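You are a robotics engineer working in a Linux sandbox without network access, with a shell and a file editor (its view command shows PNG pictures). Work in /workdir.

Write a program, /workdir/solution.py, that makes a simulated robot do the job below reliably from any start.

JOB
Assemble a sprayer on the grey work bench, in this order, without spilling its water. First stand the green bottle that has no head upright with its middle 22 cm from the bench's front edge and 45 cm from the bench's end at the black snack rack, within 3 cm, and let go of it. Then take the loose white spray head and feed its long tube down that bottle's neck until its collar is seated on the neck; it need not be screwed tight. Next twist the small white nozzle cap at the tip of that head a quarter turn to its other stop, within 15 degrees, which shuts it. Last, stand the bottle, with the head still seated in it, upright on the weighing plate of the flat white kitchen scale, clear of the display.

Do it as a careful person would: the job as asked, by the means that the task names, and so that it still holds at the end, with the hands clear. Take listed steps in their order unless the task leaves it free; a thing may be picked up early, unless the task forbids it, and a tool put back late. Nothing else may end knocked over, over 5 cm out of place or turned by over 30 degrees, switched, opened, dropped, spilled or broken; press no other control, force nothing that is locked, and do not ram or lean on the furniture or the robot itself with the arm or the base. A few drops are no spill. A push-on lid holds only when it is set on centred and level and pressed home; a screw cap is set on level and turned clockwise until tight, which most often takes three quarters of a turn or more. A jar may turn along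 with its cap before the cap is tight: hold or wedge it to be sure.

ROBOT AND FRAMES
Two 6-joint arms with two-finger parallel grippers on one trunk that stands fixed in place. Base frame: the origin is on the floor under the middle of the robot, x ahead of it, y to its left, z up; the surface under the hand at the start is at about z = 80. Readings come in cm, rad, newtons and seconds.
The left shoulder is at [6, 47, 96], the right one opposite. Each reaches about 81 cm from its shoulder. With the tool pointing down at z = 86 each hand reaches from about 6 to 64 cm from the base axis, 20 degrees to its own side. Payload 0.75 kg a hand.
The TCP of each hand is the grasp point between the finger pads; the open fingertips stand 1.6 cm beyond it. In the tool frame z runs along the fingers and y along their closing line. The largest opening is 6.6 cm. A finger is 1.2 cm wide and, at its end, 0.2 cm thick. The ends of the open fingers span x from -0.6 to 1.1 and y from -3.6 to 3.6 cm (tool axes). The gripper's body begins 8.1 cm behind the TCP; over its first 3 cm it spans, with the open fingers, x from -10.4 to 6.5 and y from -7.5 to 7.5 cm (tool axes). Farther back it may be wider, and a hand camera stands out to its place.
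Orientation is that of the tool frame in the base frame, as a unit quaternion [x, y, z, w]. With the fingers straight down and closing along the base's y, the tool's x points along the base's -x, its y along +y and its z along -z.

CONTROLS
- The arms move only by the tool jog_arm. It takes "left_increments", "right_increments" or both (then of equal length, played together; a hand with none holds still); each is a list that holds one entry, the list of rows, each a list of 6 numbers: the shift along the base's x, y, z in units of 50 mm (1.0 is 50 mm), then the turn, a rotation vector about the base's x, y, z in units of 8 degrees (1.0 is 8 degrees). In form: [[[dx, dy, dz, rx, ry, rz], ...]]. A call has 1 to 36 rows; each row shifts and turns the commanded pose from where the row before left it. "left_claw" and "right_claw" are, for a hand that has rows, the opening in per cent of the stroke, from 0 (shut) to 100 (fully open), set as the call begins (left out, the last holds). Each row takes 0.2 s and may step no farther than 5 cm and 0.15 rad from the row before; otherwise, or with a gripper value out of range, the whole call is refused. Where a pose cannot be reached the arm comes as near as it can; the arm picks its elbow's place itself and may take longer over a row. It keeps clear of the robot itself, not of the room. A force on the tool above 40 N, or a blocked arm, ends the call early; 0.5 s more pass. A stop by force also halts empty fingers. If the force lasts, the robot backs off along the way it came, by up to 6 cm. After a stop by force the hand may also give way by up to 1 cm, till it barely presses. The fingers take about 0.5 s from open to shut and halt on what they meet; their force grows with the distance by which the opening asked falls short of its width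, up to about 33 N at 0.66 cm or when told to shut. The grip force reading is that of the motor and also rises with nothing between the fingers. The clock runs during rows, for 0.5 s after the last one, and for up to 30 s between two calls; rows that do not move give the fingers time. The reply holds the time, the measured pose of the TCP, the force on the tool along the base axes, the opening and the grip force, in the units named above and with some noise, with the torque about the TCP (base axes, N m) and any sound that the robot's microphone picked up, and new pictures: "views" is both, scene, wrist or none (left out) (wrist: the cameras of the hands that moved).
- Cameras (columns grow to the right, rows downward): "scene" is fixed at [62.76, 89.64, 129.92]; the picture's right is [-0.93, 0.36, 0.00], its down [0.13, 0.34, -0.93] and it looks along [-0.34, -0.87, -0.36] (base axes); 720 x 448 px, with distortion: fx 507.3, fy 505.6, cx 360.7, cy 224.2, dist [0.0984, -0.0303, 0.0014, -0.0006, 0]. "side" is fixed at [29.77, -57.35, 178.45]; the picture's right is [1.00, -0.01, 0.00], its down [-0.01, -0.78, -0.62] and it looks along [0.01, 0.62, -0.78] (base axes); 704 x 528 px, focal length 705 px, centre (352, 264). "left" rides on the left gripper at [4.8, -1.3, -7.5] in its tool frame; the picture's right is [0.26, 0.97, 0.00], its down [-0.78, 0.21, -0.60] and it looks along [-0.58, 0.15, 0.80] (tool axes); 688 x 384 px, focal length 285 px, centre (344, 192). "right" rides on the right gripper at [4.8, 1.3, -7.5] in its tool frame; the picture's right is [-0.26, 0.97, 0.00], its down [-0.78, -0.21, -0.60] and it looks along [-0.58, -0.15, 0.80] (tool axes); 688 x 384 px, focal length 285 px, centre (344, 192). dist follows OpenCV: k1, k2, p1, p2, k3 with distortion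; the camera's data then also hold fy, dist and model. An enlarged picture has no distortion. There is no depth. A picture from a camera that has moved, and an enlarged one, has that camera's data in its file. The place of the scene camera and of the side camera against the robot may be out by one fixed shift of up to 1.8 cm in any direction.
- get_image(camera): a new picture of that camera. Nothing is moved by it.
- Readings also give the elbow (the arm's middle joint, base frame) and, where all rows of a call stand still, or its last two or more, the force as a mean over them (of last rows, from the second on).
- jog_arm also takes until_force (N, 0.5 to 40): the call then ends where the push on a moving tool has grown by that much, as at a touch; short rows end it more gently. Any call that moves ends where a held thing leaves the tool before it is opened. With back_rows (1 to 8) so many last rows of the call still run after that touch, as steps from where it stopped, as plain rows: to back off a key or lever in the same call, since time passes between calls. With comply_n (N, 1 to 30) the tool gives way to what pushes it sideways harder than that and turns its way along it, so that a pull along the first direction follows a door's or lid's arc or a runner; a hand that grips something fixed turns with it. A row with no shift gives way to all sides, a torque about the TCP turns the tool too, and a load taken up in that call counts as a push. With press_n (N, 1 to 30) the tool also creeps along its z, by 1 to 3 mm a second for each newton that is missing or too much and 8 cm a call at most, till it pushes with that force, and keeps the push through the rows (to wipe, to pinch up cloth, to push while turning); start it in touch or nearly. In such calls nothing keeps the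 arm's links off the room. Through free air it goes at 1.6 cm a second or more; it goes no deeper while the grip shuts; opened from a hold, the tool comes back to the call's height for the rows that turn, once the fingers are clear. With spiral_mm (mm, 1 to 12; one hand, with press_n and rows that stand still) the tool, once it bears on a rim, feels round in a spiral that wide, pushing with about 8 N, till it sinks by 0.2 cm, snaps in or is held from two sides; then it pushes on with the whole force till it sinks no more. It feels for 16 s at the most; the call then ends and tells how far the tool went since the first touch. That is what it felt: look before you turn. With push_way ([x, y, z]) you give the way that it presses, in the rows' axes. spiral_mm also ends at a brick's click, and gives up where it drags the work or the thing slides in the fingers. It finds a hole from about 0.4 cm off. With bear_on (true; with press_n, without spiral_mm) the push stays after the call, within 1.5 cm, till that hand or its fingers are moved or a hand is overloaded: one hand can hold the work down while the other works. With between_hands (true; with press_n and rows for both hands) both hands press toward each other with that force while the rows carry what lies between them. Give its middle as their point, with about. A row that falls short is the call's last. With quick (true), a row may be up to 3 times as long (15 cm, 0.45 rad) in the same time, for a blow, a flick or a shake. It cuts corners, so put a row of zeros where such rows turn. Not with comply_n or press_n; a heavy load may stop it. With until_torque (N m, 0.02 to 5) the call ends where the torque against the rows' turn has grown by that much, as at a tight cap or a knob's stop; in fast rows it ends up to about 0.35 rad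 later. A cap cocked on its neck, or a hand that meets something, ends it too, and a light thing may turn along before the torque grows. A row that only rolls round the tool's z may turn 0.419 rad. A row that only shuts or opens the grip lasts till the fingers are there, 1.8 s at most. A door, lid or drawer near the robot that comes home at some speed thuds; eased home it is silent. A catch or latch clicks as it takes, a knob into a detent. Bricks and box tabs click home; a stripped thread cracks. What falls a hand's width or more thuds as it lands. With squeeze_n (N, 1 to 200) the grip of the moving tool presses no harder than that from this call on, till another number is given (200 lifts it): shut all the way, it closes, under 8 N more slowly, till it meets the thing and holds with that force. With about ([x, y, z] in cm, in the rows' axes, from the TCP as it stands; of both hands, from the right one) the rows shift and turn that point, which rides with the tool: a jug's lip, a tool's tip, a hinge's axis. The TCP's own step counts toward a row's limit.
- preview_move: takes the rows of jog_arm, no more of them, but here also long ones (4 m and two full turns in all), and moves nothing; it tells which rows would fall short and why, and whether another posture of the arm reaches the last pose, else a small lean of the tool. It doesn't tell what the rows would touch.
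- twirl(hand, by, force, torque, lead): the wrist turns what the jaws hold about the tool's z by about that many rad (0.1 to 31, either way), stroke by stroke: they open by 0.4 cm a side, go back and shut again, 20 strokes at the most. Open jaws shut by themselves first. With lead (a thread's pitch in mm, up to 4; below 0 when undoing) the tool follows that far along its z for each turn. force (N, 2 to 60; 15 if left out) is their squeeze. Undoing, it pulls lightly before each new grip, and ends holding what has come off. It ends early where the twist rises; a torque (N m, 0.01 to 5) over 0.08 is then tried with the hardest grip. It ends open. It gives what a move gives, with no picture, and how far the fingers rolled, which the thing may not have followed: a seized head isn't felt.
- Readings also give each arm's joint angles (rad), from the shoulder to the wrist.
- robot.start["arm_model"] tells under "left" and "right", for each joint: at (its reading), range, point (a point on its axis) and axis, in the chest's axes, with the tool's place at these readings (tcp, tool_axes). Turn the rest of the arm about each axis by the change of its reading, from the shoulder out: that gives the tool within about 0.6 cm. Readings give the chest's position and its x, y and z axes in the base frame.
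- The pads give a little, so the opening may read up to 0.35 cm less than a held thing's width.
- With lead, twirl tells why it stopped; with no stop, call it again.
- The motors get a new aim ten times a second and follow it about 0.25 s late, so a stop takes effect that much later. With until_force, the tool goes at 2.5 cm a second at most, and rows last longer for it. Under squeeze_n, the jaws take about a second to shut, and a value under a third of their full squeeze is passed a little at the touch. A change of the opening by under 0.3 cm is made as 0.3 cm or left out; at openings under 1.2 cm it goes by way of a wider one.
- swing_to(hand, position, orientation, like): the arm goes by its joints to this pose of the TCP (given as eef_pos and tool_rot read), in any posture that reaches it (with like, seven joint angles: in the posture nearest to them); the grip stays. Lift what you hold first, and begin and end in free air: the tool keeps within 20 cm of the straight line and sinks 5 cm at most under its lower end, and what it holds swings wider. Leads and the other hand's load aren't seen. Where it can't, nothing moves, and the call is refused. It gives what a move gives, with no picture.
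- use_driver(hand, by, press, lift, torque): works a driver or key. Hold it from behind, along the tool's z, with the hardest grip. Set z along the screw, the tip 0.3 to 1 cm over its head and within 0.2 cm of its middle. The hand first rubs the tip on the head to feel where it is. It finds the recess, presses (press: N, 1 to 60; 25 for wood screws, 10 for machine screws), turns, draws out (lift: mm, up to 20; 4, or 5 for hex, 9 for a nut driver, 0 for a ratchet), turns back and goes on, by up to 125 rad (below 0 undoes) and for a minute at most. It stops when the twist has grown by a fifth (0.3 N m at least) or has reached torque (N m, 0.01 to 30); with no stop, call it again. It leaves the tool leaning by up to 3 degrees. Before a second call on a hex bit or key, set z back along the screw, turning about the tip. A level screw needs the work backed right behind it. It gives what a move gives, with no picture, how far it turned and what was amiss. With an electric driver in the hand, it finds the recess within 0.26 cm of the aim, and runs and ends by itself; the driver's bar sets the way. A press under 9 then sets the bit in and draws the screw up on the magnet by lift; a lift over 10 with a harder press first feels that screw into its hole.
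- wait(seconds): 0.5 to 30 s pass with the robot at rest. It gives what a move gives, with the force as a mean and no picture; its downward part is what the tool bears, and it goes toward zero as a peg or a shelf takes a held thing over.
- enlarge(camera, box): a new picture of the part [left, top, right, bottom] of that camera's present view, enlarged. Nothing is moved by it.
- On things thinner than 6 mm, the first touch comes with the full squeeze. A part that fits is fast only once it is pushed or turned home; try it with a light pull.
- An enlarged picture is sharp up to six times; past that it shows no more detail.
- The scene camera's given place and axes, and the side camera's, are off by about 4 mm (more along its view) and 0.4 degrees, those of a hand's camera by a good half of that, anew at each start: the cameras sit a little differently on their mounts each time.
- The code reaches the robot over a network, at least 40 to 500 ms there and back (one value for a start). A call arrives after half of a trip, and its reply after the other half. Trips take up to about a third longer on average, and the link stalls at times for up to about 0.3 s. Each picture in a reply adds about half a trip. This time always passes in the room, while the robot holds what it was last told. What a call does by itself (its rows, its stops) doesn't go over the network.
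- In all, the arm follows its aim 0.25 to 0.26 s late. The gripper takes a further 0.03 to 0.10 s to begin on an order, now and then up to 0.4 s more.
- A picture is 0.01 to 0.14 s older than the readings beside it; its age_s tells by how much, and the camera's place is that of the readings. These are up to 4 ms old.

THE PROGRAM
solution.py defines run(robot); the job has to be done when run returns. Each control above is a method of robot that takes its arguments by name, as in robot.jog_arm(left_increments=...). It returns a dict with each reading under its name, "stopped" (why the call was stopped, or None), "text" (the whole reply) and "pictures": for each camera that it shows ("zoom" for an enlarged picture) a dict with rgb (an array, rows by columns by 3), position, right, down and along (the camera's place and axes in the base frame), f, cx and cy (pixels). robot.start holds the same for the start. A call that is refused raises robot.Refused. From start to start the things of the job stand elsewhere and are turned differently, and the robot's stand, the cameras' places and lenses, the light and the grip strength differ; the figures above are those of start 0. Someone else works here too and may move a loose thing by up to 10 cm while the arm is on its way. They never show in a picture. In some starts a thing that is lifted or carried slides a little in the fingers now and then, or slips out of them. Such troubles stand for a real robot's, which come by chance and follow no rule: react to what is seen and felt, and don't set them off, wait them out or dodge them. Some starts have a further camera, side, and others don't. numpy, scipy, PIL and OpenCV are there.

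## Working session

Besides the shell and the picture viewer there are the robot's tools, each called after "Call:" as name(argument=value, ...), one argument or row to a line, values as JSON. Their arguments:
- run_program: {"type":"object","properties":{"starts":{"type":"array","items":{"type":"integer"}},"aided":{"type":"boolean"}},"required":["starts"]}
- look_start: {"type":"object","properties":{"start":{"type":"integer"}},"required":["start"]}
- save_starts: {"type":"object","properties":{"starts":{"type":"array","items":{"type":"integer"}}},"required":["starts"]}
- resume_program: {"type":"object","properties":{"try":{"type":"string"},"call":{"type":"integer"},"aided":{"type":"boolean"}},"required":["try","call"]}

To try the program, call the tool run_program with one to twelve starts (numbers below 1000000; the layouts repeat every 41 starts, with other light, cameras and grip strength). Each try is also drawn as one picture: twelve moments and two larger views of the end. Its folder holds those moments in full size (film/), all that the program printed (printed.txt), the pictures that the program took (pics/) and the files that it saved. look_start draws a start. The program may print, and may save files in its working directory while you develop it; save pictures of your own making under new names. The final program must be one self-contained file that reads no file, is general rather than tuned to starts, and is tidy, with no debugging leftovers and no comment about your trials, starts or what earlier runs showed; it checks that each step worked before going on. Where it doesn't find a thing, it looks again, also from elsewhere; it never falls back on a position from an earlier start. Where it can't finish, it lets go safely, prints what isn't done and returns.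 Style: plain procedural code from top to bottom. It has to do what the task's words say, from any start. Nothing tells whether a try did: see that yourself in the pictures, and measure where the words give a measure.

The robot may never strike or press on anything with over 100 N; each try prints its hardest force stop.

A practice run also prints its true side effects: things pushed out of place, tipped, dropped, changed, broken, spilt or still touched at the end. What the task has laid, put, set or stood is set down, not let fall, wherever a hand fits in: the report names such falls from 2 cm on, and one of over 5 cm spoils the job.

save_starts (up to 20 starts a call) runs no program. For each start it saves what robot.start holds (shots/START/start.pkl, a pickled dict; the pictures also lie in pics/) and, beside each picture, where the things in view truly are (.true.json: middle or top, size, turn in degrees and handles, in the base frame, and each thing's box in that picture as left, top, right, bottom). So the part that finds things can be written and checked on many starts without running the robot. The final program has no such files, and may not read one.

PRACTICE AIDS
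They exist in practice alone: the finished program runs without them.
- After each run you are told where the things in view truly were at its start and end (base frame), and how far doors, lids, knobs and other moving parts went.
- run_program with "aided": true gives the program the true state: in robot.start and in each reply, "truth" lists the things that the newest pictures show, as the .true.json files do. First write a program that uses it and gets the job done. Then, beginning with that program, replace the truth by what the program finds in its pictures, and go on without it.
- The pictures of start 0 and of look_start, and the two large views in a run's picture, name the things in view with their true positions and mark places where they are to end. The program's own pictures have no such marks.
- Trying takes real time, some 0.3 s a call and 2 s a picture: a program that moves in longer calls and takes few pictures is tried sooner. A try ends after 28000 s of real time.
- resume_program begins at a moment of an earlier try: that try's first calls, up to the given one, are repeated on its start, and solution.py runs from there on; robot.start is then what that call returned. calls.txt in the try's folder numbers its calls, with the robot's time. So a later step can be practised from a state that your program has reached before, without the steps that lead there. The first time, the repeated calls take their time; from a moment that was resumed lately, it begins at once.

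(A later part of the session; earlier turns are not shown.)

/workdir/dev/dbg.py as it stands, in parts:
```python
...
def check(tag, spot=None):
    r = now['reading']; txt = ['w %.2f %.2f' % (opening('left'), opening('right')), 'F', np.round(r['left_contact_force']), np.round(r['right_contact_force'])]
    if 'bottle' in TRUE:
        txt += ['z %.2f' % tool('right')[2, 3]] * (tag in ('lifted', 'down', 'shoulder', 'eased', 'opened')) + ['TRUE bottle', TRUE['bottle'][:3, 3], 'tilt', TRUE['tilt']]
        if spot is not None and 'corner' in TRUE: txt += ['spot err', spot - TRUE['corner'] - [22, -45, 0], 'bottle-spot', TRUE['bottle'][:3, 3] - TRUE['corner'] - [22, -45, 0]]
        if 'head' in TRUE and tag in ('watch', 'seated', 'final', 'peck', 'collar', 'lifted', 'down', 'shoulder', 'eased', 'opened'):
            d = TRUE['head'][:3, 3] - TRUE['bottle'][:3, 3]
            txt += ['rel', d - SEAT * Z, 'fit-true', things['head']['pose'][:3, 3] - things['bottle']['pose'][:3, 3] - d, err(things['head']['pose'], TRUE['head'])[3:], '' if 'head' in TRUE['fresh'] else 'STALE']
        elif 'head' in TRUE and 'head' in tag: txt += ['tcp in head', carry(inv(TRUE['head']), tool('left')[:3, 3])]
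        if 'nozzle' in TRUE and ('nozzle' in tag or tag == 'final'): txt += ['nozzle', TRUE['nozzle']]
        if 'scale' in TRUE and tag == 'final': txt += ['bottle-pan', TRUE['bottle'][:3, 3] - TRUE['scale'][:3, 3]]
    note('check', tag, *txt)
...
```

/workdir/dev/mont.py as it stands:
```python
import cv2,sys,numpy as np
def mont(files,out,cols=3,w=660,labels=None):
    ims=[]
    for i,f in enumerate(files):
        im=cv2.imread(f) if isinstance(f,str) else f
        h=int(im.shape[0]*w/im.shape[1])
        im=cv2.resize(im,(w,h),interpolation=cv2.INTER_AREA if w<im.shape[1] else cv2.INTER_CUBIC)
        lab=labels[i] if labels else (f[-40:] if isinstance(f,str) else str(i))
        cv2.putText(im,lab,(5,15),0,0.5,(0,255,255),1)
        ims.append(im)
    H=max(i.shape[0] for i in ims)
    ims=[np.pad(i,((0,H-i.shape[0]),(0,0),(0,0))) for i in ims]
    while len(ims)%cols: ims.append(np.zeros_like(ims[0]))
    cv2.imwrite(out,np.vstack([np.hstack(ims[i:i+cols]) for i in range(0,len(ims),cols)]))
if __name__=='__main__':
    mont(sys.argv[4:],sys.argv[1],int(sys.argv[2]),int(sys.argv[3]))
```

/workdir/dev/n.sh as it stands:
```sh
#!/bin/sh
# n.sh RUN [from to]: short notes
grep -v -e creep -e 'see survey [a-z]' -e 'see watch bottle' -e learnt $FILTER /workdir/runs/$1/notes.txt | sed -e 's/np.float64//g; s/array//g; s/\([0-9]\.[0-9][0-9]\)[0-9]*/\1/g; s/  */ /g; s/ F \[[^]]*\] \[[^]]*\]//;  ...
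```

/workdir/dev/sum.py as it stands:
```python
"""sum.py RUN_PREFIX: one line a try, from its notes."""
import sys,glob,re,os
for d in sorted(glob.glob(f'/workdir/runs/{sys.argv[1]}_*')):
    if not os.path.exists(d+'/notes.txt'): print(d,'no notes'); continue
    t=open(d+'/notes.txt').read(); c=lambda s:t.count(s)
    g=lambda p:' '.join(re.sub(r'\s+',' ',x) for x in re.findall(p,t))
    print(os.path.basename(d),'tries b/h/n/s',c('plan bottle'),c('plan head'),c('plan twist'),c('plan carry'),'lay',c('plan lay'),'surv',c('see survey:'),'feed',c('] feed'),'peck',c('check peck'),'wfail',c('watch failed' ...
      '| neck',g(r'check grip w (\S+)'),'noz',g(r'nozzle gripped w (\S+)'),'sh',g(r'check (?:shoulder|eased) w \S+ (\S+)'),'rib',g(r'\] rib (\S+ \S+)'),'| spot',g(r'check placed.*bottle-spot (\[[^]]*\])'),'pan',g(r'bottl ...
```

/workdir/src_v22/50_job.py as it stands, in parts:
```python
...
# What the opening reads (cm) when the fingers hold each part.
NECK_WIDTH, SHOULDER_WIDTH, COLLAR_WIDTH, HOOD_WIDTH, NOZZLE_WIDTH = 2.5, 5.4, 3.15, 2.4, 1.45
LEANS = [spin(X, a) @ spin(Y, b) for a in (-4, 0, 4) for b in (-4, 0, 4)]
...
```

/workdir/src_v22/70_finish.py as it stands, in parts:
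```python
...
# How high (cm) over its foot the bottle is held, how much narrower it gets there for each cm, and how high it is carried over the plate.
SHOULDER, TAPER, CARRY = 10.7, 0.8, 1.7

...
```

```bash
cd /workdir; for d in runs/023_*; do echo $d; grep -e "survey end" -e "check spot" -e "see survey:" -e learnt $d/notes.txt | sed -e 's/ F \[[^]]*\] \[[^]]*\]//; s/  */ /g' | cut -c1-230; done; python3 dev/mont.py /tmp/m.png 2 688 $(for s in 119 118 116 115 113 120; do ls runs/023_start$s/o*_survey_?.jpg | tail -1; done)
```

```text
runs/023_start104
[9 t=11 r=118] see survey end: edge 0.63/150 eye [-0.1 -0.1 -0. -0.2 0.3 -0.4]
[9 t=11 r=118] learnt left [ 0. -0.37 0.36 -0.08 -1.57 -1.86] [1.1 0.66 0.85 0.59 0.72 0.7 ]
[9 t=11 r=118] see survey: bottle 0.42/130 bottle 0.46/134 bottle 0.47/129 head 0.57/201 head 0.57/211 head 0.59/213 head 0.61/217 edge 0.65/72 edge 0.66/81 edge 0.72/150 edge 0.74/127 edge 0.63/150
[9 t=11 r=118] check spot w 6.60 6.60 TRUE bottle [69.1 15.3 80. ] tilt 0 spot err [ 0.29 -0.4 0. ] bottle-spot [15.1 4.3 0. ]
runs/023_start107
[9 t=10 r=119] see survey end: edge 0.76/150 eye [-0.1 -0.2 -0. -0.3 0.3 -0.6]
[9 t=10 r=119] learnt left [ 0.03 -0.33 -0.35 0.49 0.69 -0.63] [1.09 0.6 0.8 0.58 0.73 0.71]
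[9 t=10 r=119] see survey: bottle 0.58/124 bottle 0.60/131 bottle 0.66/128 head 0.34/189 head 0.45/146 head 0.50/89 head 0.53/191 edge 0.60/50 edge 0.70/79 edge 0.71/93 edge 0.79/136 edge 0.76/150
[9 t=10 r=119] check spot w 6.59 6.59 TRUE bottle [59.1 9.5 80. ] tilt 0 spot err [-0.58 -0.51 0. ] bottle-spot [10.1 3.5 0. ]
runs/023_start113
[9 t=12 r=123] see survey end: edge 0.70/150 eye [-0.1 -0.1 -0. -0.2 0.3 -0.4]
[9 t=12 r=123] learnt left [-0.19 -0.67 1.18 -0.13 -0.92 0.07] [1.1 0.75 1.03 0.6 0.88 0.74]
[9 t=12 r=123] see survey: bottle 0.40/129 bottle 0.40/131 bottle 0.45/133 head 0.56/171 head 0.56/211 head 0.60/216 edge 0.48/37 edge 0.77/150 edge 0.77/150 edge 0.70/150
[9 t=12 r=123] check spot w 6.60 6.60 TRUE bottle [70.4 18.1 80. ] tilt 0 spot err [ 0.1 -0.04 0. ] bottle-spot [26.4 7.1 0. ]
runs/023_start115
[9 t=10 r=119] see survey end: edge 0.70/150 eye [-0.1 -0.1 -0. -0.2 0.2 -0.5]
[9 t=10 r=119] learnt left [ 0.18 -0.63 0.73 -0.96 0.42 1.73] [1.09 0.68 0.97 0.6 0.85 0.71]
[9 t=10 r=119] see survey: bottle 0.52/129 bottle 0.54/131 bottle 0.59/134 head 0.38/192 head 0.54/193 edge 0.68/74 edge 0.69/76 edge 0.79/129 edge 0.79/150 edge 0.70/150
[9 t=10 r=119] check spot w 6.59 6.59 TRUE bottle [68.2 14.7 80. ] tilt 0 spot err [-0.65 -0.41 0. ] bottle-spot [14.2 8.7 0. ]
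runs/023_start116
[9 t=13 r=125] see survey end: edge 0.72/150 eye [-0. -0.1 -0. -0.2 0.2 -0.3]
[9 t=13 r=125] learnt left [ 0.42 -0.14 -0.07 -3.22 0.8 0.24] [1.09 0.58 0.76 0.58 0.67 0.7 ]
[9 t=13 r=125] see survey: bottle 0.51/133 bottle 0.52/125 bottle 0.56/128 head 0.60/187 head 0.65/207 head 0.65/202 head 0.66/181 edge 0.43/41 edge 0.59/143 edge 0.62/115 edge 0.69/150 edge 0.72/150
[9 t=13 r=125] check spot w 6.61 6.61 TRUE bottle [60.2 9.4 80. ] tilt 0 spot err [-0.01 0.34 0. ] bottle-spot [11.2 3.4 0. ]
runs/023_start118
[9 t=12 r=121] see survey end: edge 0.68/150 eye [-0.1 -0.1 -0. -0.2 0.2 -0.4]
[9 t=12 r=121] learnt left [ 0.2 -0.47 0.34 -1.81 0.4 0.27] [1.1 0.65 0.84 0.59 0.72 0.71]
[9 t=12 r=121] see survey: bottle 0.53/131 bottle 0.54/128 bottle 0.55/135 head 0.61/200 head 0.62/225 head 0.62/152 head 0.63/178 edge 0.67/72 edge 0.68/79 edge 0.77/127 edge 0.77/150 edge 0.68/150
[9 t=12 r=121] check spot w 6.59 6.59 TRUE bottle [67.8 11.7 80. ] tilt 0 spot err [-0.05 0.05 0. ] bottle-spot [13.8 5.7 0. ]
runs/023_start119
[9 t=11 r=122] see survey end: edge 0.70/150 eye [-0. -0.1 -0. -0.1 0.1 -0.2]
[9 t=11 r=122] learnt left [ 0.03 -1.2 1.52 0.47 0.19 -0.48] [1.09 0.66 0.99 0.58 0.87 0.72]
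[9 t=11 r=122] see survey: bottle 0.57/134 bottle 0.62/129 bottle 0.63/130 head 0.53/44 head 0.56/76 head 0.64/220 head 0.68/204 edge 0.70/75 edge 0.73/88 edge 0.80/131 edge 0.80/150 edge 0.70/150
[9 t=11 r=122] check spot w 6.60 6.60 TRUE bottle [68.6 14.8 80. ] tilt 0 spot err [-0.85 -0.67 0. ] bottle-spot [14.6 8.8 0. ]
runs/023_start120
[9 t=10 r=124] see survey end: edge 0.74/150 eye [-0.1 -0.1 -0. -0.2 0.3 -0.4]
[9 t=10 r=124] learnt left [-0.08 -0.98 1.27 1.12 0.09 -3. ] [1.09 0.7 0.98 0.59 0.84 0.74]
[9 t=10 r=124] see survey: bottle 0.50/130 bottle 0.50/127 bottle 0.55/133 head 0.58/193 head 0.61/212 head 0.66/190 edge 0.37/19 edge 0.66/67 edge 0.78/120 edge 0.82/150 edge 0.74/150
[9 t=10 r=124] check spot w 6.60 6.60 TRUE bottle [67. 15.1 80. ] tilt 0 spot err [-0.65 -0.65 0. ] bottle-spot [23. 4.1 0. ]
```

View /tmp/m.png

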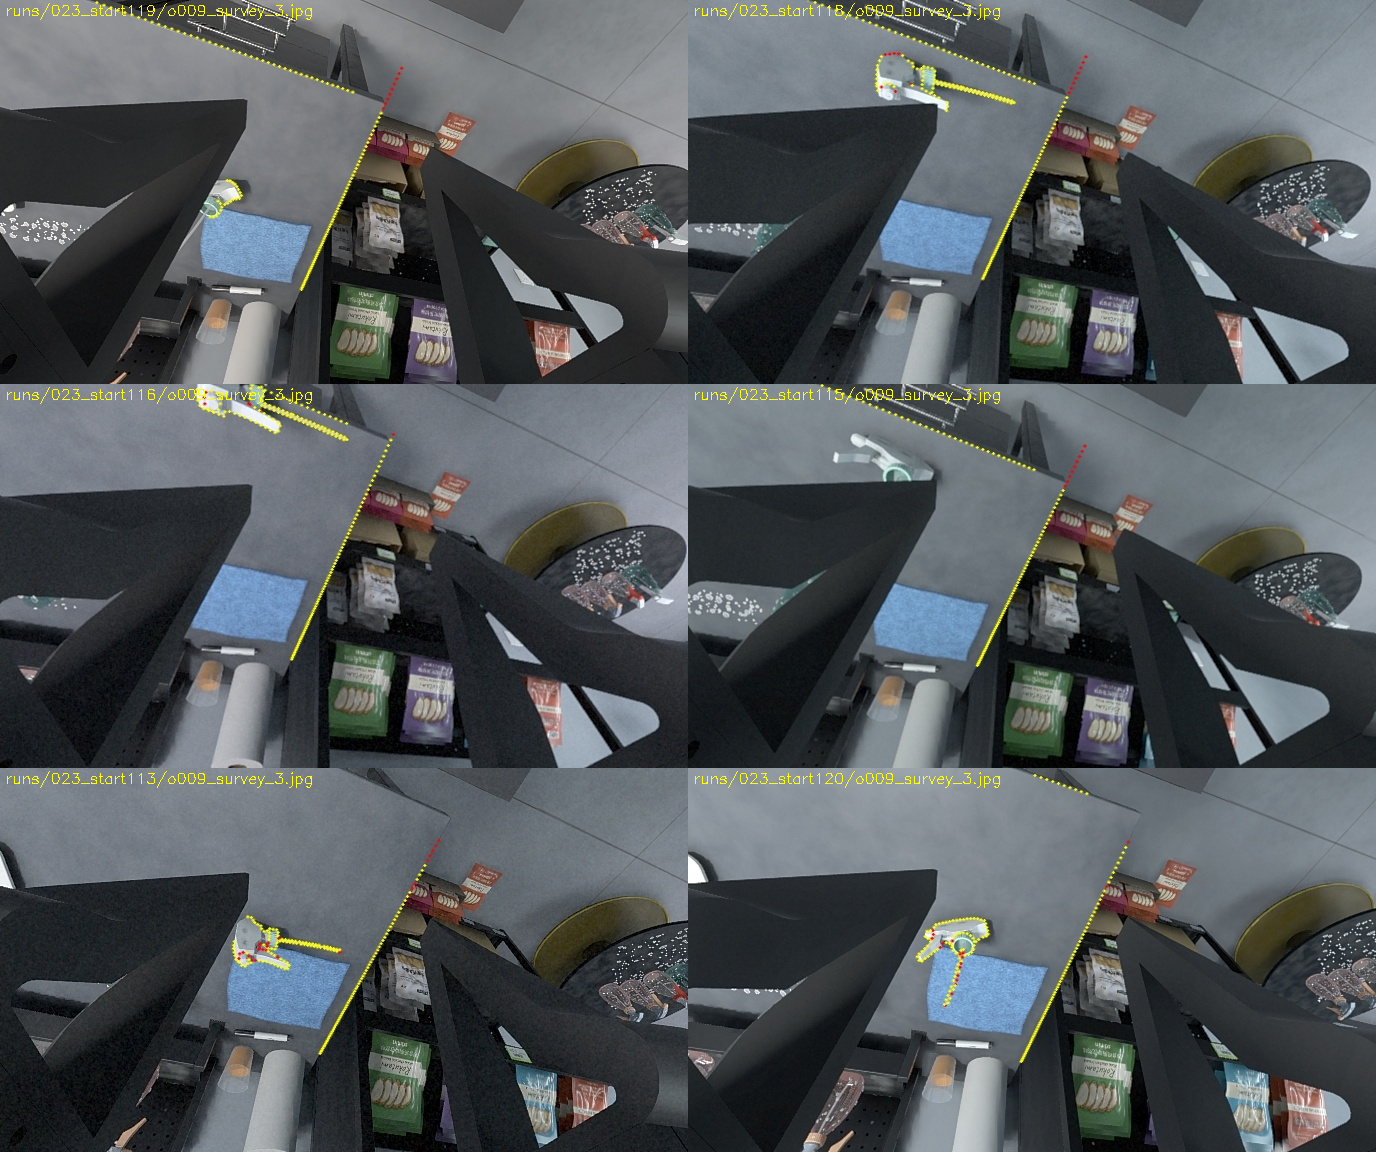

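```bash
cd /workdir; grep -n "plan carry" runs/022_start114/notes.txt | head -1; W=230 sh dev/n.sh 022_start114 | sed -n '/plan carry/,$p' | sed -e 's/ rel .*//' | head -40; for s in 112 113 115 116 117 118 119 120 122; do grep -e "check shoulder" -e "check eased" runs/022_start$s/notes.txt | sed -e 's/ F \[[^]]*\] \[[^]]*\]//; s/  */ /g; s/ rel .*//' ; done; grep -h "check watch w" runs/022_start114/notes.txt | cut -c1-50
```

```text
148:[132 t=288 r=750] plan carry 0.23 [ 0.56  0.17  1.51  1.12  0.87 -1.36]
[132 t=288] plan carry 0.23 [ 0.56 0.17 1.51 1.12 0.87 -1.36]
[135 t=318] see close in 4: sprayer 0.67/176 [ 0.1 0.1 -0. 0. -0. 2.5] eye [-0. -0. -0.1 -0. 0.7 -0.2]
[137 t=320] see close in 0: sprayer 0.67/179 [ 0.2 0.1 -0. -0. -0.1 2. ] eye [ 0. 0. 0.1 0.3 0.3 -0.1]
[139 t=324] check shoulder w 6.59 5.03 z 90.42 TRUE bottle [44.3 0.5 80. ] tilt 0
[141 t=328] check lifted w 6.59 5.03 z 93.85 TRUE bottle [44.3 0.5 83.4] tilt 0
[142 t=331] stopped right stopped in row 8 (right hand): the held thing left the tool; the commanded pose is now the measured one
[142 t=331] check lifted w 6.59 0.00 z 94.41 TRUE bottle [42.7 -4.8 80. ] tilt 0
[143 t=332] check down w 6.59 0.00 z 94.41 TRUE bottle [42.7 -4.8 80. ] tilt 0
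[144 t=333] check eased w 6.59 0.00 z 94.79 TRUE bottle [42.7 -4.8 80. ] tilt 0
[145 t=334] check opened w 6.59 6.59 z 94.86 TRUE bottle [42.7 -4.8 80. ] tilt 0
[149 t=340] see plate: sprayer 0.34/160 scale 0.71/173
[149 t=340] way [ -4.53 -17.44 -0. ]
[149 t=340] check final w 6.59 6.59 TRUE bottle [42.7 -4.8 80. ] tilt 0
[152 t=349] see survey: scale 0.61/193 [ 1.1 0.4 0. -0. 0. 2.3] eye [ 0.7 0.4 -0. 1.1 -2.3 -0.4]
[154 t=353] see survey: scale 0.74/188 bottle 0.50/113 bottle 0.60/127 head 0.57/163 head 0.59/144
[154 t=353] plan carry 0.22 [ 0.48 0.01 1.72 1.16 0.9 -1.44]
[157 t=376] see close in 4: sprayer 0.70/183 [ 0.8 -0.4 -0. -0. -0. 0.7] eye [-0.1 -0. -0.4 -0.3 1.6 -0.6]
[159 t=378] see close in 0: sprayer 0.70/189 [ 0.8 -0.3 -0. 0. -0. 0.7] eye [-0. -0. 0. -0.1 0.3 -0.1]
[161 t=382] check shoulder w 6.59 4.91 z 90.61 TRUE bottle [42.6 -4.7 80. ] tilt 0
[163 t=386] check lifted w 6.59 4.91 z 93.82 TRUE bottle [42.6 -4.9 83.2] tilt 0
[164 t=390] check lifted w 6.59 4.68 z 94.37 TRUE bottle [ 37.8 -21.5 83.3] tilt 1
[166 t=392] see plate: sprayer 0.46/249 scale 0.71/175
[166 t=392] way [ 0.54 -0.43 -0. ]
[167 t=400] check down w 6.59 5.03 z 92.89 TRUE bottle [ 37.8 -21.4 81.8] tilt 0
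[168 t=402] check eased w 6.59 4.64 z 92.88 TRUE bottle [ 37.8 -21.4 81.8] tilt 0
[169 t=403] check opened w 6.59 6.55 z 92.79 TRUE bottle [ 37.8 -21.4 81.8] tilt 0
[173 t=408] see plate: sprayer 0.54/251 scale 0.68/176
[173 t=408] way [ 0.32 -0.45 -0. ]
[173 t=408] check final w 6.59 6.55 TRUE bottle [ 37.8 -21.4 81.8] tilt 0
[120 t=259 r=809] check shoulder w 6.56 5.39 z 90.62 TRUE bottle [49.6 4.9 80. ] tilt 0
[128 t=280 r=1137] check eased w 6.56 5.38 z 92.49 TRUE bottle [ 45. -17.2 81.9] tilt 1
[121 t=300 r=873] check shoulder w 6.60 5.38 z 90.41 TRUE bottle [44. 11. 80.] tilt 0
[129 t=325 r=1247] check eased w 6.60 5.38 z 92.04 TRUE bottle [ 60.3 -12.1 81.8] tilt 0
[299 t=569 r=1675] check shoulder w 6.59 5.48 z 90.59 TRUE bottle [55.2 5.5 80. ] tilt 0
[307 t=589 r=1950] check eased w 6.59 5.48 z 92.55 TRUE bottle [ 49.5 -17. 81.8] tilt 0
[143 t=347 r=1011] check shoulder w 6.58 5.28 z 90.78 TRUE bottle [49.5 5. 80. ] tilt 0
[151 t=370 r=1356] check eased w 6.58 5.25 z 92.84 TRUE bottle [ 41.1 -16.9 81.9] tilt 1
[105 t=265 r=1606] check shoulder w 6.60 5.42 z 90.52 TRUE bottle [43.6 0.1 80. ] tilt 0
[113 t=288 r=1769] check eased w 6.60 5.41 z 92.40 TRUE bottle [ 39.4 -21.4 81.8] tilt 0
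[136 t=312 r=728] check shoulder w 6.59 5.42 z 90.53 TRUE bottle [54.2 6.4 80. ] tilt 0
[145 t=336 r=778] check eased w 6.59 5.42 z 92.24 TRUE bottle [ 48.8 -16.9 81.8] tilt 1
[180 t=412 r=988] check shoulder w 6.53 5.25 z 90.64 TRUE bottle [54.3 9. 80. ] tilt 0
[187 t=434 r=1041] check eased w 6.53 5.25 z 92.50 TRUE bottle [ 66.3 -17.5 81.8] tilt 1
[175 t=379 r=1147] check shoulder w 6.60 5.40 z 90.74 TRUE bottle [44. 10.5 80. ] tilt 0
[182 t=399 r=1428] check eased w 6.60 5.40 z 92.47 TRUE bottle [ 58.5 -11.9 81.8] tilt 0
[167 t=333 r=967] check shoulder w 6.60 5.40 z 90.54 TRUE bottle [48.6 10.8 80. ] tilt 0
[175 t=354 r=1317] check eased w 6.60 5.20 z 92.76 TRUE bottle [ 42.9 -11.6 81.8] tilt 0
[59 t=154 r=419] check watch w 3.12 6.59 F [ 0. -1
[65 t=166 r=453] check watch w 3.12 6.59 F [  8. -
[70 t=179 r=490] check watch w 3.12 6.59 F [ 1. -3
[75 t=189 r=515] check watch w 3.12 6.59 F [-2.  7
[86 t=206 r=564] check watch w 3.12 6.59 F [-5. 12
```

```bash
cd /workdir; sed -i 's/SHOULDER, TAPER, CARRY = 10.7, 0.8, 1.7/SHOULDER, TAPER, CARRY = 10.45, 0.8, 1.7/' src/70_finish.py; sed -i 's/= 2.5, 5.4, 3.15, 2.4, 1.45/= 2.5, 5.5, 3.15, 2.4, 1.45/' src/50_job.py; sed -i "s/c('watch failed')/c('check watch failed')/" dev/sum.py; sed -i "s/tag in ('watch', 'seated'/tag in ('watch', 'watch failed', 'seated'/" dev/dbg.py; sed -i "s/-e learnt/-e learnt -e '] joint'/" dev/n.sh; sh dev/build.sh; cp -r src src_v24
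```

```text
1461 solution.py
```

Call:
run_program(
  starts=[125,126,127,128,129,130,131,132,133,134,135,136],
  aided=true,
)

```text
start 125: the simulator could not run this start; take another

start 126: the program ran to its end; ended at 487 s after 195 calls; force stops 0; side effects: none; picture: runs/024_start126/film.png
truly, at the start (base frame, cm): green spray bottle middle [61.0, 10.2, 87.1], turned -44.0 degrees; strip for the arms' bases top [40.0, -24.0, 80.0], turned -90.0 degrees; hooded spray head middle [33.2, 27.3, 89.6], turned 114.0 degrees; green bottle's nozzle middle [34.8, 23.7, 81.0], turned to 90.0 degrees (shut 0.0, open 90.0); kitchen scale pan top [42.6, -17.0, 81.8], turned -90.0 degrees; trigger middle [34.6, 24.1, 84.5], turned to -0.0 degrees (shut 0.0, open 20.0); kitchen scale tare button middle [32.2, -22.5, 81.9], slid to -0.0 (shut 0.0, open 0.2); kitchen scale middle [40.8, -17.0, 80.9], turned -90.0 degrees
truly, at the end (base frame, cm): green spray bottle middle [42.7, -16.6, 88.9], turned -47.0 degrees; strip for the arms' bases top [40.0, -24.0, 80.0], turned -90.0 degrees; hooded spray head middle [42.8, -15.9, 92.5], turned -98.0 degrees; green bottle's nozzle middle [43.5, -10.6, 100.5], turned to 0.0 degrees (shut 0.0, open 90.0); kitchen scale pan top [42.6, -17.0, 81.8], turned -90.0 degrees; trigger middle [43.4, -11.6, 97.0], turned to -0.0 degrees (shut 0.0, open 20.0); kitchen scale tare button middle [32.2, -22.5, 81.9], slid to -0.0 (shut 0.0, open 0.2); kitchen scale middle [40.8, -17.0, 80.9], turned -90.0 degrees
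truly, parts that move: green bottle's nozzle turns from 0 (shut) to 90 (open) degrees: 90 at the start, -0 to 90 on the way, 0 at the end; trigger turns from 0 (shut) to 20 (open) degrees: -0 at the start, -0 to -0 on the way, -0 at the end; kitchen scale tare button slides from 0 (shut) to 2 (open) mm: -0 at the start, -0 to -0 on the way, -0 at the end; trigger turns from 0 (shut) to 20 (open) degrees: -0 at the start, -0 to -0 on the way, -0 at the end; trigger turns from 0 (shut) to 20 (open) degrees: -0 at the start, -0 to -0 on the way, -0 at the end; trigger turns from 0 (shut) to 20 (open) degrees: -0 at the start, -0 to -0 on the way, -0 at the end; pink bottle's nozzle turns from 0 (shut) to 90 (open) degrees: 90 at the start, 90 to 90 on the way, 90 at the end; trigger turns from 0 (shut) to 20 (open) degrees: -0 at the start, -0 to -0 on the way, -0 at the end

start 127: the program ran to its end; ended at 295 s after 126 calls; force stops 0; side effects: none; picture: runs/024_start127/film.png
truly, at the start (base frame, cm): green spray bottle middle [58.1, 11.1, 87.1], turned -116.0 degrees; strip for the arms' bases top [35.0, -24.0, 80.0], turned -90.0 degrees; hooded spray head middle [26.9, 34.1, 82.5], turned -90.0 degrees; green bottle's nozzle middle [26.9, 27.8, 89.6], turned to 90.0 degrees (shut 0.0, open 90.0); kitchen scale pan top [39.3, -17.0, 81.8], turned -90.0 degrees; trigger middle [26.9, 30.9, 87.8], turned to -0.0 degrees (shut 0.0, open 20.0); kitchen scale middle [37.5, -17.0, 80.9], turned -90.0 degrees; kitchen scale tare button middle [28.9, -22.5, 81.9], slid to -0.0 (shut 0.0, open 0.2)
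truly, at the end (base frame, cm): green spray bottle middle [39.7, -16.6, 88.9], turned -125.0 degrees; strip for the arms' bases top [35.0, -24.0, 80.0], turned -90.0 degrees; hooded spray head middle [39.5, -15.9, 92.5], turned -75.0 degrees; green bottle's nozzle middle [38.1, -10.8, 100.5], turned to 0.0 degrees (shut 0.0, open 90.0); kitchen scale pan top [39.3, -17.0, 81.8], turned -90.0 degrees; trigger middle [38.3, -11.8, 97.0], turned to -0.0 degrees (shut 0.0, open 20.0); kitchen scale middle [37.5, -17.0, 80.9], turned -90.0 degrees; kitchen scale tare button middle [28.9, -22.5, 81.9], slid to -0.0 (shut 0.0, open 0.2); cleaning cloth middle [59.3, -44.3, 80.3], its own corners [[53.6, -35.8, 80.4], [51.6, -50.4, 80.4], [64.7, -52.6, 80.3], [66.6, -38.0, 80.5]], 100% lying open
truly, parts that move: green bottle's nozzle turns from 0 (shut) to 90 (open) degrees: 90 at the start, -0 to 90 on the way, 0 at the end; trigger turns from 0 (shut) to 20 (open) degrees: -0 at the start, -0 to -0 on the way, -0 at the end; kitchen scale tare button slides from 0 (shut) to 2 (open) mm: -0 at the start, -0 to -0 on the way, -0 at the end; trigger turns from 0 (shut) to 20 (open) degrees: -0 at the start, -0 to -0 on the way, -0 at the end; pink bottle's nozzle turns from 0 (shut) to 90 (open) degrees: 90 at the start, 90 to 90 on the way, 90 at the end; trigger turns from 0 (shut) to 20 (open) degrees: -0 at the start, -0 to -0 on the way, -0 at the end

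start 128: the simulator could not run this start; take another

start 129: the program ran to its end; ended at 291 s after 131 calls; force stops 0; side effects: none; picture: runs/024_start129/film.png
truly, at the start (base frame, cm): green spray bottle middle [65.1, 11.3, 87.1], turned 151.0 degrees; strip for the arms' bases top [40.0, -24.0, 80.0], turned -90.0 degrees; hooded spray head middle [49.6, 35.5, 82.5], turned -81.0 degrees; green bottle's nozzle middle [50.5, 29.2, 89.6], turned to 90.0 degrees (shut 0.0, open 90.0); kitchen scale pan top [62.3, -17.0, 81.8], turned -90.0 degrees; trigger middle [50.1, 32.3, 87.8], turned to -0.0 degrees (shut 0.0, open 20.0); kitchen scale tare button middle [51.9, -22.5, 81.9], slid to -0.0 (shut 0.0, open 0.2)
truly, at the end (base frame, cm): green spray bottle middle [63.1, -17.5, 88.9], turned 135.0 degrees; strip for the arms' bases top [40.0, -24.0, 80.0], turned -90.0 degrees; hooded spray head middle [62.9, -16.8, 92.5], turned -78.0 degrees; green bottle's nozzle middle [61.8, -11.7, 100.5], turned to 0.0 degrees (shut 0.0, open 90.0); kitchen scale pan top [62.3, -17.0, 81.8], turned -90.0 degrees; trigger middle [62.0, -12.7, 97.0], turned to -0.0 degrees (shut 0.0, open 20.0); kitchen scale tare button middle [51.9, -22.5, 81.9], slid to -0.0 (shut 0.0, open 0.2); kitchen scale middle [60.5, -17.0, 80.9], turned -90.0 degrees; pink-collared spray head middle [95.0, -18.2, 97.3], turned -90.0 degrees; cleaning cloth middle [64.3, -44.3, 80.3], its own corners [[58.6, -35.8, 80.4], [56.6, -50.4, 80.4], [69.7, -52.6, 80.3], [71.6, -37.9, 80.5]], 100% lying open; pink bottle's nozzle middle [95.0, -13.5, 105.2], turned to 0.0 degrees (shut 0.0, open 90.0); trigger middle [95.0, -14.4, 102.0], turned to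 -0.0 degrees (shut 0.0, open 20.0); pink spray bottle middle [95.0, -19.0, 94.4], turned -90.0 degrees; red-collared spray head middle [95.0, -4.2, 97.3], turned -90.0 degrees
truly, parts that move: green bottle's nozzle turns from 0 (shut) to 90 (open) degrees: 90 at the start, -0 to 90 on the way, 0 at the end; trigger turns from 0 (shut) to 20 (open) degrees: -0 at the start, -0 to -0 on the way, -0 at the end; kitchen scale tare button slides from 0 (shut) to 2 (open) mm: -0 at the start, -0 to -0 on the way, -0 at the end; trigger turns from 0 (shut) to 20 (open) degrees: -0 at the start, -0 to -0 on the way, -0 at the end; pink bottle's nozzle turns from 0 (shut) to 90 (open) degrees: 90 at the start, 0 to 90 on the way, 0 at the end; trigger turns from 0 (shut) to 20 (open) degrees: -0 at the start, -0 to -0 on the way, -0 at the end; clear bottle's nozzle turns from 0 (shut) to 90 (open) degrees: 90 at the start, 90 to 90 on the way, 90 at the end; trigger turns from 0 (shut) to 20 (open) degrees: -0 at the start, -0 to -0 on the way, -0 at the end

start 130: the program ran to its end; ended at 449 s after 204 calls; force stops 0; side effects: none; picture: runs/024_start130/film.png
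truly, at the start (base frame, cm): green spray bottle middle [73.3, 15.8, 87.1], turned 105.0 degrees; strip for the arms' bases top [35.0, -19.0, 80.0], turned -90.0 degrees; hooded spray head middle [49.8, 39.4, 82.0], turned 132.0 degrees; green bottle's nozzle middle [47.4, 30.2, 81.3], turned to 90.0 degrees (shut 0.0, open 90.0); kitchen scale pan top [52.6, -12.0, 81.8], turned -90.0 degrees; trigger middle [49.3, 33.2, 81.6], turned to -0.0 degrees (shut 0.0, open 20.0); sponge middle [57.0, -56.0, 81.6]
truly, at the end (base frame, cm): green spray bottle middle [53.2, -11.9, 88.9], turned 85.0 degrees; strip for the arms' bases top [35.0, -19.0, 80.0], turned -90.0 degrees; hooded spray head middle [53.5, -11.3, 92.5], turned -111.0 degrees; green bottle's nozzle middle [55.4, -6.4, 100.5], turned to 0.0 degrees (shut 0.0, open 90.0); kitchen scale pan top [52.6, -12.0, 81.8], turned -90.0 degrees; trigger middle [55.0, -7.3, 97.0], turned to -0.0 degrees (shut 0.0, open 20.0); kitchen scale tare button middle [42.2, -17.5, 81.9], slid to -0.0 (shut 0.0, open 0.2); kitchen scale middle [50.8, -12.0, 80.9], turned -90.0 degrees; cleaning cloth middle [59.3, -39.3, 80.3], its own corners [[53.6, -30.8, 80.4], [51.6, -45.4, 80.4], [64.7, -47.6, 80.3], [66.6, -32.9, 80.5]], 100% lying open; pink-collared spray head middle [90.0, -13.2, 97.3], turned -90.0 degrees; pink bottle's nozzle middle [90.0, -8.5, 105.2], turned to 0.0 degrees (shut 0.0, open 90.0); trigger middle [90.0, -9.4, 102.0], turned to -0.0 degrees (shut 0.0, open 20.0); pink spray bottle middle [90.0, -14.0, 94.4], turned -90.0 degrees; red-collared spray head middle [90.0, 0.8, 97.3], turned -90.0 degrees
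truly, parts that move: green bottle's nozzle turns from 0 (shut) to 90 (open) degrees: 90 at the start, -0 to 90 on the way, 0 at the end; trigger turns from 0 (shut) to 20 (open) degrees: -0 at the start, -0 to -0 on the way, -0 at the end; kitchen scale tare button slides from 0 (shut) to 2 (open) mm: -0 at the start, -0 to -0 on the way, -0 at the end; pink bottle's nozzle turns from 0 (shut) to 90 (open) degrees: 90 at the start, 90 to 90 on the way, 90 at the end; trigger turns from 0 (shut) to 20 (open) degrees: -0 at the start, -0 to -0 on the way, -0 at the end; clear bottle's nozzle turns from 0 (shut) to 90 (open) degrees: 90 at the start, 90 to 90 on the way, 90 at the end; trigger turns from 0 (shut) to 20 (open) degrees: -0 at the start, -0 to -0 on the way, -0 at the end; pink bottle's nozzle turns from 0 (shut) to 90 (open) degrees: 0 at the start, 0 to 0 on the way, 0 at the end

start 131: the program ran to its end; ended at 417 s after 182 calls; force stops 0; side effects: none; picture: runs/024_start131/film.png
truly, at the start (base frame, cm): green spray bottle middle [66.1, 9.8, 87.1], turned 135.0 degrees; strip for the arms' bases top [40.0, -24.0, 80.0], turned -90.0 degrees; hooded spray head middle [54.9, 34.7, 82.5], turned -88.0 degrees; green bottle's nozzle middle [55.1, 28.3, 89.6], turned to 90.0 degrees (shut 0.0, open 90.0); kitchen scale pan top [67.4, -17.0, 81.8], turned -90.0 degrees; trigger middle [55.0, 31.4, 87.8], turned to -0.0 degrees (shut 0.0, open 20.0); kitchen scale tare button middle [57.0, -22.5, 81.9], slid to -0.0 (shut 0.0, open 0.2)
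truly, at the end (base frame, cm): green spray bottle middle [68.2, -17.4, 88.9], turned 95.0 degrees; strip for the arms' bases top [40.0, -24.0, 80.0], turned -90.0 degrees; hooded spray head middle [67.7, -16.9, 92.5], turned -49.0 degrees; green bottle's nozzle middle [64.3, -12.9, 100.5], turned to 0.0 degrees (shut 0.0, open 90.0); kitchen scale pan top [67.4, -17.0, 81.8], turned -90.0 degrees; trigger middle [64.9, -13.6, 97.0], turned to -0.0 degrees (shut 0.0, open 20.0); kitchen scale tare button middle [57.0, -22.5, 81.9], slid to -0.0 (shut 0.0, open 0.2); pink-collared spray head middle [95.0, -18.2, 97.3], turned -90.0 degrees; kitchen scale middle [65.6, -17.0, 80.9], turned -90.0 degrees; pink bottle's nozzle middle [95.0, -13.5, 105.2], turned to 0.0 degrees (shut 0.0, open 90.0); trigger middle [95.0, -14.4, 102.0], turned to -0.0 degrees (shut 0.0, open 20.0); pink spray bottle middle [95.0, -19.0, 94.4], turned -90.0 degrees; red-collared spray head middle [95.0, -4.2, 97.3], turned -90.0 degrees; cleaning cloth middle [64.3, -44.3, 80.3], its own corners [[58.6, -35.8, 80.4], [56.6, -50.4, 80.4], [69.7, -52.6, 80.3], [71.6, -37.9, 80.5]], 100% lying open; clear bottle's nozzle middle [95.0, 0.5, 105.2], turned to 90.0 degrees (shut 0.0, open 90.0); trigger middle [95.0, -0.4, 102.0], turned to -0.0 degrees (shut 0.0, open 20.0)
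truly, parts that move: green bottle's nozzle turns from 0 (shut) to 90 (open) degrees: 90 at the start, -0 to 90 on the way, 0 at the end; trigger turns from 0 (shut) to 20 (open) degrees: -0 at the start, -0 to -0 on the way, -0 at the end; kitchen scale tare button slides from 0 (shut) to 2 (open) mm: -0 at the start, -0 to -0 on the way, -0 at the end; trigger turns from 0 (shut) to 20 (open) degrees: -0 at the start, -0 to -0 on the way, -0 at the end; pink bottle's nozzle turns from 0 (shut) to 90 (open) degrees: 90 at the start, 0 to 90 on the way, 0 at the end; trigger turns from 0 (shut) to 20 (open) degrees: -0 at the start, -0 to -0 on the way, -0 at the end; clear bottle's nozzle turns from 0 (shut) to 90 (open) degrees: 90 at the start, 90 to 90 on the way, 90 at the end; trigger turns from 0 (shut) to 20 (open) degrees: -0 at the start, -0 to -0 on the way, -0 at the end

start 132: the program ran to its end; ended at 303 s after 132 calls; force stops 0; side effects: none; picture: runs/024_start132/film.png
truly, at the start (base frame, cm): green spray bottle middle [59.4, 12.8, 87.1], turned -39.0 degrees; strip for the arms' bases top [35.0, -24.0, 80.0], turned -90.0 degrees; hooded spray head middle [28.4, 36.0, 82.5], turned -81.0 degrees; green bottle's nozzle middle [29.4, 29.8, 89.6], turned to 90.0 degrees (shut 0.0, open 90.0); kitchen scale pan top [41.0, -17.0, 81.8], turned -90.0 degrees; trigger middle [28.9, 32.8, 87.8], turned to -0.0 degrees (shut 0.0, open 20.0); kitchen scale tare button middle [30.6, -22.5, 81.9], slid to -0.0 (shut 0.0, open 0.2); kitchen scale middle [39.2, -17.0, 80.9], turned -90.0 degrees
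truly, at the end (base frame, cm): green spray bottle middle [41.6, -17.0, 88.9], turned -58.0 degrees; strip for the arms' bases top [35.0, -24.0, 80.0], turned -90.0 degrees; hooded spray head middle [41.5, -16.3, 92.5], turned -81.0 degrees; green bottle's nozzle middle [40.6, -11.1, 100.5], turned to 0.0 degrees (shut 0.0, open 90.0); kitchen scale pan top [41.0, -17.0, 81.8], turned -90.0 degrees; trigger middle [40.8, -12.1, 97.0], turned to -0.0 degrees (shut 0.0, open 20.0); kitchen scale middle [39.2, -17.0, 80.9], turned -90.0 degrees; kitchen scale tare button middle [30.6, -22.5, 81.9], slid to -0.0 (shut 0.0, open 0.2); cleaning cloth middle [59.3, -44.3, 80.3], its own corners [[53.6, -35.8, 80.4], [51.6, -50.4, 80.4], [64.7, -52.6, 80.3], [66.6, -38.0, 80.5]], 100% lying open
truly, parts that move: green bottle's nozzle turns from 0 (shut) to 90 (open) degrees: 90 at the start, -0 to 90 on the way, 0 at the end; trigger turns from 0 (shut) to 20 (open) degrees: -0 at the start, -0 to -0 on the way, -0 at the end; kitchen scale tare button slides from 0 (shut) to 2 (open) mm: -0 at the start, -0 to -0 on the way, -0 at the end; trigger turns from 0 (shut) to 20 (open) degrees: -0 at the start, -0 to -0 on the way, -0 at the end; pink bottle's nozzle turns from 0 (shut) to 90 (open) degrees: 90 at the start, 90 to 90 on the way, 90 at the end; trigger turns from 0 (shut) to 20 (open) degrees: -0 at the start, -0 to -0 on the way, -0 at the end; clear bottle's nozzle turns from 0 (shut) to 90 (open) degrees: 90 at the start, 90 to 90 on the way, 90 at the end; trigger turns from 0 (shut) to 20 (open) degrees: -0 at the start, -0 to -0 on the way, -0 at the end

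start 133: the program ran to its end; ended at 398 s after 162 calls; force stops 0; side effects: none; picture: runs/024_start133/film.png
truly, at the start (base frame, cm): green spray bottle middle [62.3, 13.8, 87.1], turned -81.0 degrees; strip for the arms' bases top [35.0, -19.0, 80.0], turned -90.0 degrees; hooded spray head middle [34.7, 36.5, 82.5], turned -97.0 degrees; green bottle's nozzle middle [33.9, 30.2, 89.6], turned to 90.0 degrees (shut 0.0, open 90.0); kitchen scale pan top [45.8, -15.4, 81.8], turned -90.0 degrees; trigger middle [34.3, 33.3, 87.8], turned to -0.0 degrees (shut 0.0, open 20.0); kitchen scale tare button middle [35.4, -20.9, 81.9], slid to -0.0 (shut 0.0, open 0.2); sponge middle [57.0, -56.0, 81.6]
truly, at the end (base frame, cm): green spray bottle middle [46.4, -15.7, 88.9], turned -103.0 degrees; strip for the arms' bases top [35.0, -19.0, 80.0], turned -90.0 degrees; hooded spray head middle [46.3, -15.0, 92.5], turned -80.0 degrees; green bottle's nozzle middle [45.3, -9.9, 100.5], turned to 0.0 degrees (shut 0.0, open 90.0); kitchen scale pan top [45.8, -15.4, 81.8], turned -90.0 degrees; trigger middle [45.5, -10.8, 97.0], turned to -0.0 degrees (shut 0.0, open 20.0); kitchen scale tare button middle [35.4, -20.9, 81.9], slid to -0.0 (shut 0.0, open 0.2); kitchen scale middle [44.0, -15.4, 80.9], turned -90.0 degrees; cleaning cloth middle [59.3, -39.3, 80.3], its own corners [[53.6, -30.8, 80.4], [51.6, -45.4, 80.4], [64.7, -47.6, 80.3], [66.6, -32.9, 80.5]], 100% lying open
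truly, parts that move: green bottle's nozzle turns from 0 (shut) to 90 (open) degrees: 90 at the start, -0 to 90 on the way, 0 at the end; trigger turns from 0 (shut) to 20 (open) degrees: -0 at the start, -0 to -0 on the way, -0 at the end; kitchen scale tare button slides from 0 (shut) to 2 (open) mm: -0 at the start, -0 to -0 on the way, -0 at the end; pink bottle's nozzle turns from 0 (shut) to 90 (open) degrees: 90 at the start, 90 to 90 on the way, 90 at the end; trigger turns from 0 (shut) to 20 (open) degrees: -0 at the start, -0 to -0 on the way, -0 at the end; clear bottle's nozzle turns from 0 (shut) to 90 (open) degrees: 90 at the start, 90 to 90 on the way, 90 at the end; trigger turns from 0 (shut) to 20 (open) degrees: -0 at the start, -0 to -0 on the way, -0 at the end; trigger turns from 0 (shut) to 20 (open) degrees: -0 at the start, -0 to -0 on the way, -0 at the end

start 134: the program ran to its end; ended at 281 s after 120 calls; force stops 0; side effects: none; picture: runs/024_start134/film.png
truly, at the start (base frame, cm): green spray bottle middle [62.3, 14.4, 87.1], turned 169.0 degrees; strip for the arms' bases top [40.0, -19.0, 80.0], turned -90.0 degrees; hooded spray head middle [29.8, 41.1, 82.5], turned -91.0 degrees; green bottle's nozzle middle [29.7, 34.8, 89.6], turned to 90.0 degrees (shut 0.0, open 90.0); kitchen scale pan top [40.5, -12.0, 81.8], turned -90.0 degrees; trigger middle [29.7, 37.9, 87.8], turned to -0.0 degrees (shut 0.0, open 20.0); kitchen scale tare button middle [30.1, -17.5, 81.9], slid to -0.0 (shut 0.0, open 0.2)
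truly, at the end (base frame, cm): green spray bottle middle [40.3, -11.3, 88.9], turned 161.0 degrees; strip for the arms' bases top [40.0, -19.0, 80.0], turned -90.0 degrees; hooded spray head middle [40.0, -10.6, 92.5], turned -69.0 degrees; green bottle's nozzle middle [38.1, -5.7, 100.5], turned to 0.0 degrees (shut 0.0, open 90.0); kitchen scale pan top [40.5, -12.0, 81.8], turned -90.0 degrees; trigger middle [38.5, -6.6, 97.0], turned to -0.0 degrees (shut 0.0, open 20.0); kitchen scale tare button middle [30.1, -17.5, 81.9], slid to -0.0 (shut 0.0, open 0.2); kitchen scale middle [38.7, -12.0, 80.9], turned -90.0 degrees
truly, parts that move: green bottle's nozzle turns from 0 (shut) to 90 (open) degrees: 90 at the start, -0 to 90 on the way, 0 at the end; trigger turns from 0 (shut) to 20 (open) degrees: -0 at the start, -0 to -0 on the way, -0 at the end; kitchen scale tare button slides from 0 (shut) to 2 (open) mm: -0 at the start, -0 to -0 on the way, -0 at the end; pink bottle's nozzle turns from 0 (shut) to 90 (open) degrees: 0 at the start, 0 to 0 on the way, 0 at the end

start 135: the program ran to its end; ended at 282 s after 130 calls; force stops 0; side effects: none; picture: runs/024_start135/film.png
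truly, at the start (base frame, cm): green spray bottle middle [67.8, 13.0, 87.1], turned 35.0 degrees; strip for the arms' bases top [35.0, -24.0, 80.0], turned -90.0 degrees; hooded spray head middle [54.9, 34.9, 82.5], turned 152.0 degrees; green bottle's nozzle middle [55.8, 25.4, 81.9], turned to 90.0 degrees (shut 0.0, open 90.0); kitchen scale pan top [59.1, -17.0, 81.8], turned -90.0 degrees; kitchen scale tare button middle [48.7, -22.5, 81.9], slid to -0.0 (shut 0.0, open 0.2); trigger middle [56.6, 28.9, 82.2], turned to -0.0 degrees (shut 0.0, open 20.0); kitchen scale middle [57.3, -17.0, 80.9], turned -90.0 degrees
truly, at the end (base frame, cm): green spray bottle middle [60.2, -17.2, 88.9], turned 17.0 degrees; strip for the arms' bases top [35.0, -24.0, 80.0], turned -90.0 degrees; hooded spray head middle [60.4, -16.5, 92.5], turned -109.0 degrees; green bottle's nozzle middle [62.1, -11.5, 100.5], turned to 0.0 degrees (shut 0.0, open 90.0); kitchen scale pan top [59.1, -17.0, 81.8], turned -90.0 degrees; trigger middle [61.8, -12.4, 97.0], turned to -0.0 degrees (shut 0.0, open 20.0); kitchen scale tare button middle [48.7, -22.5, 81.9], slid to -0.0 (shut 0.0, open 0.2); kitchen scale middle [57.3, -17.0, 80.9], turned -90.0 degrees; pink-collared spray head middle [90.0, -18.2, 97.3], turned -90.0 degrees; pink bottle's nozzle middle [90.0, -13.5, 105.2], turned to 0.0 degrees (shut 0.0, open 90.0); trigger middle [90.0, -14.5, 102.0], turned to -0.0 degrees (shut 0.0, open 20.0); pink spray bottle middle [90.0, -19.0, 94.4], turned -90.0 degrees; cleaning cloth middle [59.3, -44.3, 80.3], its own corners [[53.6, -35.8, 80.4], [51.6, -50.4, 80.4], [64.7, -52.6, 80.3], [66.6, -38.0, 80.5]], 100% lying open; red-collared spray head middle [90.0,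 -4.2, 97.3], turned -90.0 degrees; clear bottle's nozzle middle [90.0, 0.5, 105.2], turned to 90.0 degrees (shut 0.0, open 90.0); trigger middle [90.0, -0.5, 102.0], turned to -0.0 degrees (shut 0.0, open 20.0)
truly, parts that move: green bottle's nozzle turns from 0 (shut) to 90 (open) degrees: 90 at the start, -0 to 90 on the way, 0 at the end; kitchen scale tare button slides from 0 (shut) to 2 (open) mm: -0 at the start, -0 to -0 on the way, -0 at the end; trigger turns from 0 (shut) to 20 (open) degrees: -0 at the start, -0 to -0 on the way, -0 at the end; pink bottle's nozzle turns from 0 (shut) to 90 (open) degrees: 90 at the start, 0 to 90 on the way, 0 at the end; trigger turns from 0 (shut) to 20 (open) degrees: -0 at the start, -0 to -0 on the way, -0 at the end; trigger turns from 0 (shut) to 20 (open) degrees: -0 at the start, -0 to -0 on the way, -0 at the end; clear bottle's nozzle turns from 0 (shut) to 90 (open) degrees: 90 at the start, 90 to 90 on the way, 90 at the end; trigger turns from 0 (shut) to 20 (open) degrees: -0 at the start, -0 to -0 on the way, -0 at the end

start 136: the program ran to its end; ended at 320 s after 119 calls; force stops 0; side effects: none; picture: runs/024_start136/film.png
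truly, at the start (base frame, cm): green spray bottle middle [74.1, 19.5, 87.1], turned -47.0 degrees; strip for the arms' bases top [35.0, -19.0, 80.0], turned -90.0 degrees; hooded spray head middle [39.4, 39.7, 82.5], turned -88.0 degrees; green bottle's nozzle middle [39.5, 33.4, 89.6], turned to 90.0 degrees (shut 0.0, open 90.0); kitchen scale pan top [52.1, -12.0, 81.8], turned -90.0 degrees; trigger middle [39.5, 36.4, 87.8], turned to -0.0 degrees (shut 0.0, open 20.0); sponge middle [57.0, -56.0, 81.6]
truly, at the end (base frame, cm): green spray bottle middle [52.8, -12.1, 88.9], turned -70.0 degrees; strip for the arms' bases top [35.0, -19.0, 80.0], turned -90.0 degrees; hooded spray head middle [52.2, -11.8, 92.5], turned -27.0 degrees; green bottle's nozzle middle [47.5, -9.4, 100.5], turned to 0.0 degrees (shut 0.0, open 90.0); kitchen scale pan top [52.1, -12.0, 81.8], turned -90.0 degrees; trigger middle [48.4, -9.8, 97.0], turned to -0.0 degrees (shut 0.0, open 20.0); kitchen scale middle [50.3, -12.0, 80.9], turned -90.0 degrees; kitchen scale tare button middle [41.7, -17.5, 81.9], slid to -0.0 (shut 0.0, open 0.2); pink-collared spray head middle [90.0, -13.2, 97.3], turned -90.0 degrees; cleaning cloth middle [59.3, -39.3, 80.3], its own corners [[53.6, -30.8, 80.4], [51.6, -45.4, 80.4], [64.7, -47.6, 80.3], [66.6, -32.9, 80.5]], 100% lying open; pink bottle's nozzle middle [90.0, -8.5, 105.2], turned to 0.0 degrees (shut 0.0, open 90.0); trigger middle [90.0, -9.4, 102.0], turned to -0.0 degrees (shut 0.0, open 20.0); pink spray bottle middle [90.0, -14.0, 94.4], turned -90.0 degrees; red-collared spray head middle [90.0, 0.8, 97.3], turned -90.0 degrees
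truly, parts that move: green bottle's nozzle turns from 0 (shut) to 90 (open) degrees: 90 at the start, 0 to 90 on the way, 0 at the end; trigger turns from 0 (shut) to 20 (open) degrees: -0 at the start, -0 to -0 on the way, -0 at the end; kitchen scale tare button slides from 0 (shut) to 2 (open) mm: -0 at the start, -0 to -0 on the way, -0 at the end; pink bottle's nozzle turns from 0 (shut) to 90 (open) degrees: 90 at the start, 90 to 90 on the way, 90 at the end; trigger turns from 0 (shut) to 20 (open) degrees: -0 at the start, -0 to -0 on the way, -0 at the end; clear bottle's nozzle turns from 0 (shut) to 90 (open) degrees: 90 at the start, 90 to 90 on the way, 90 at the end; trigger turns from 0 (shut) to 20 (open) degrees: -0 at the start, -0 to -0 on the way, -0 at the end; trigger turns from 0 (shut) to 20 (open) degrees: -0 at the start, -0 to -0 on the way, -0 at the end
```

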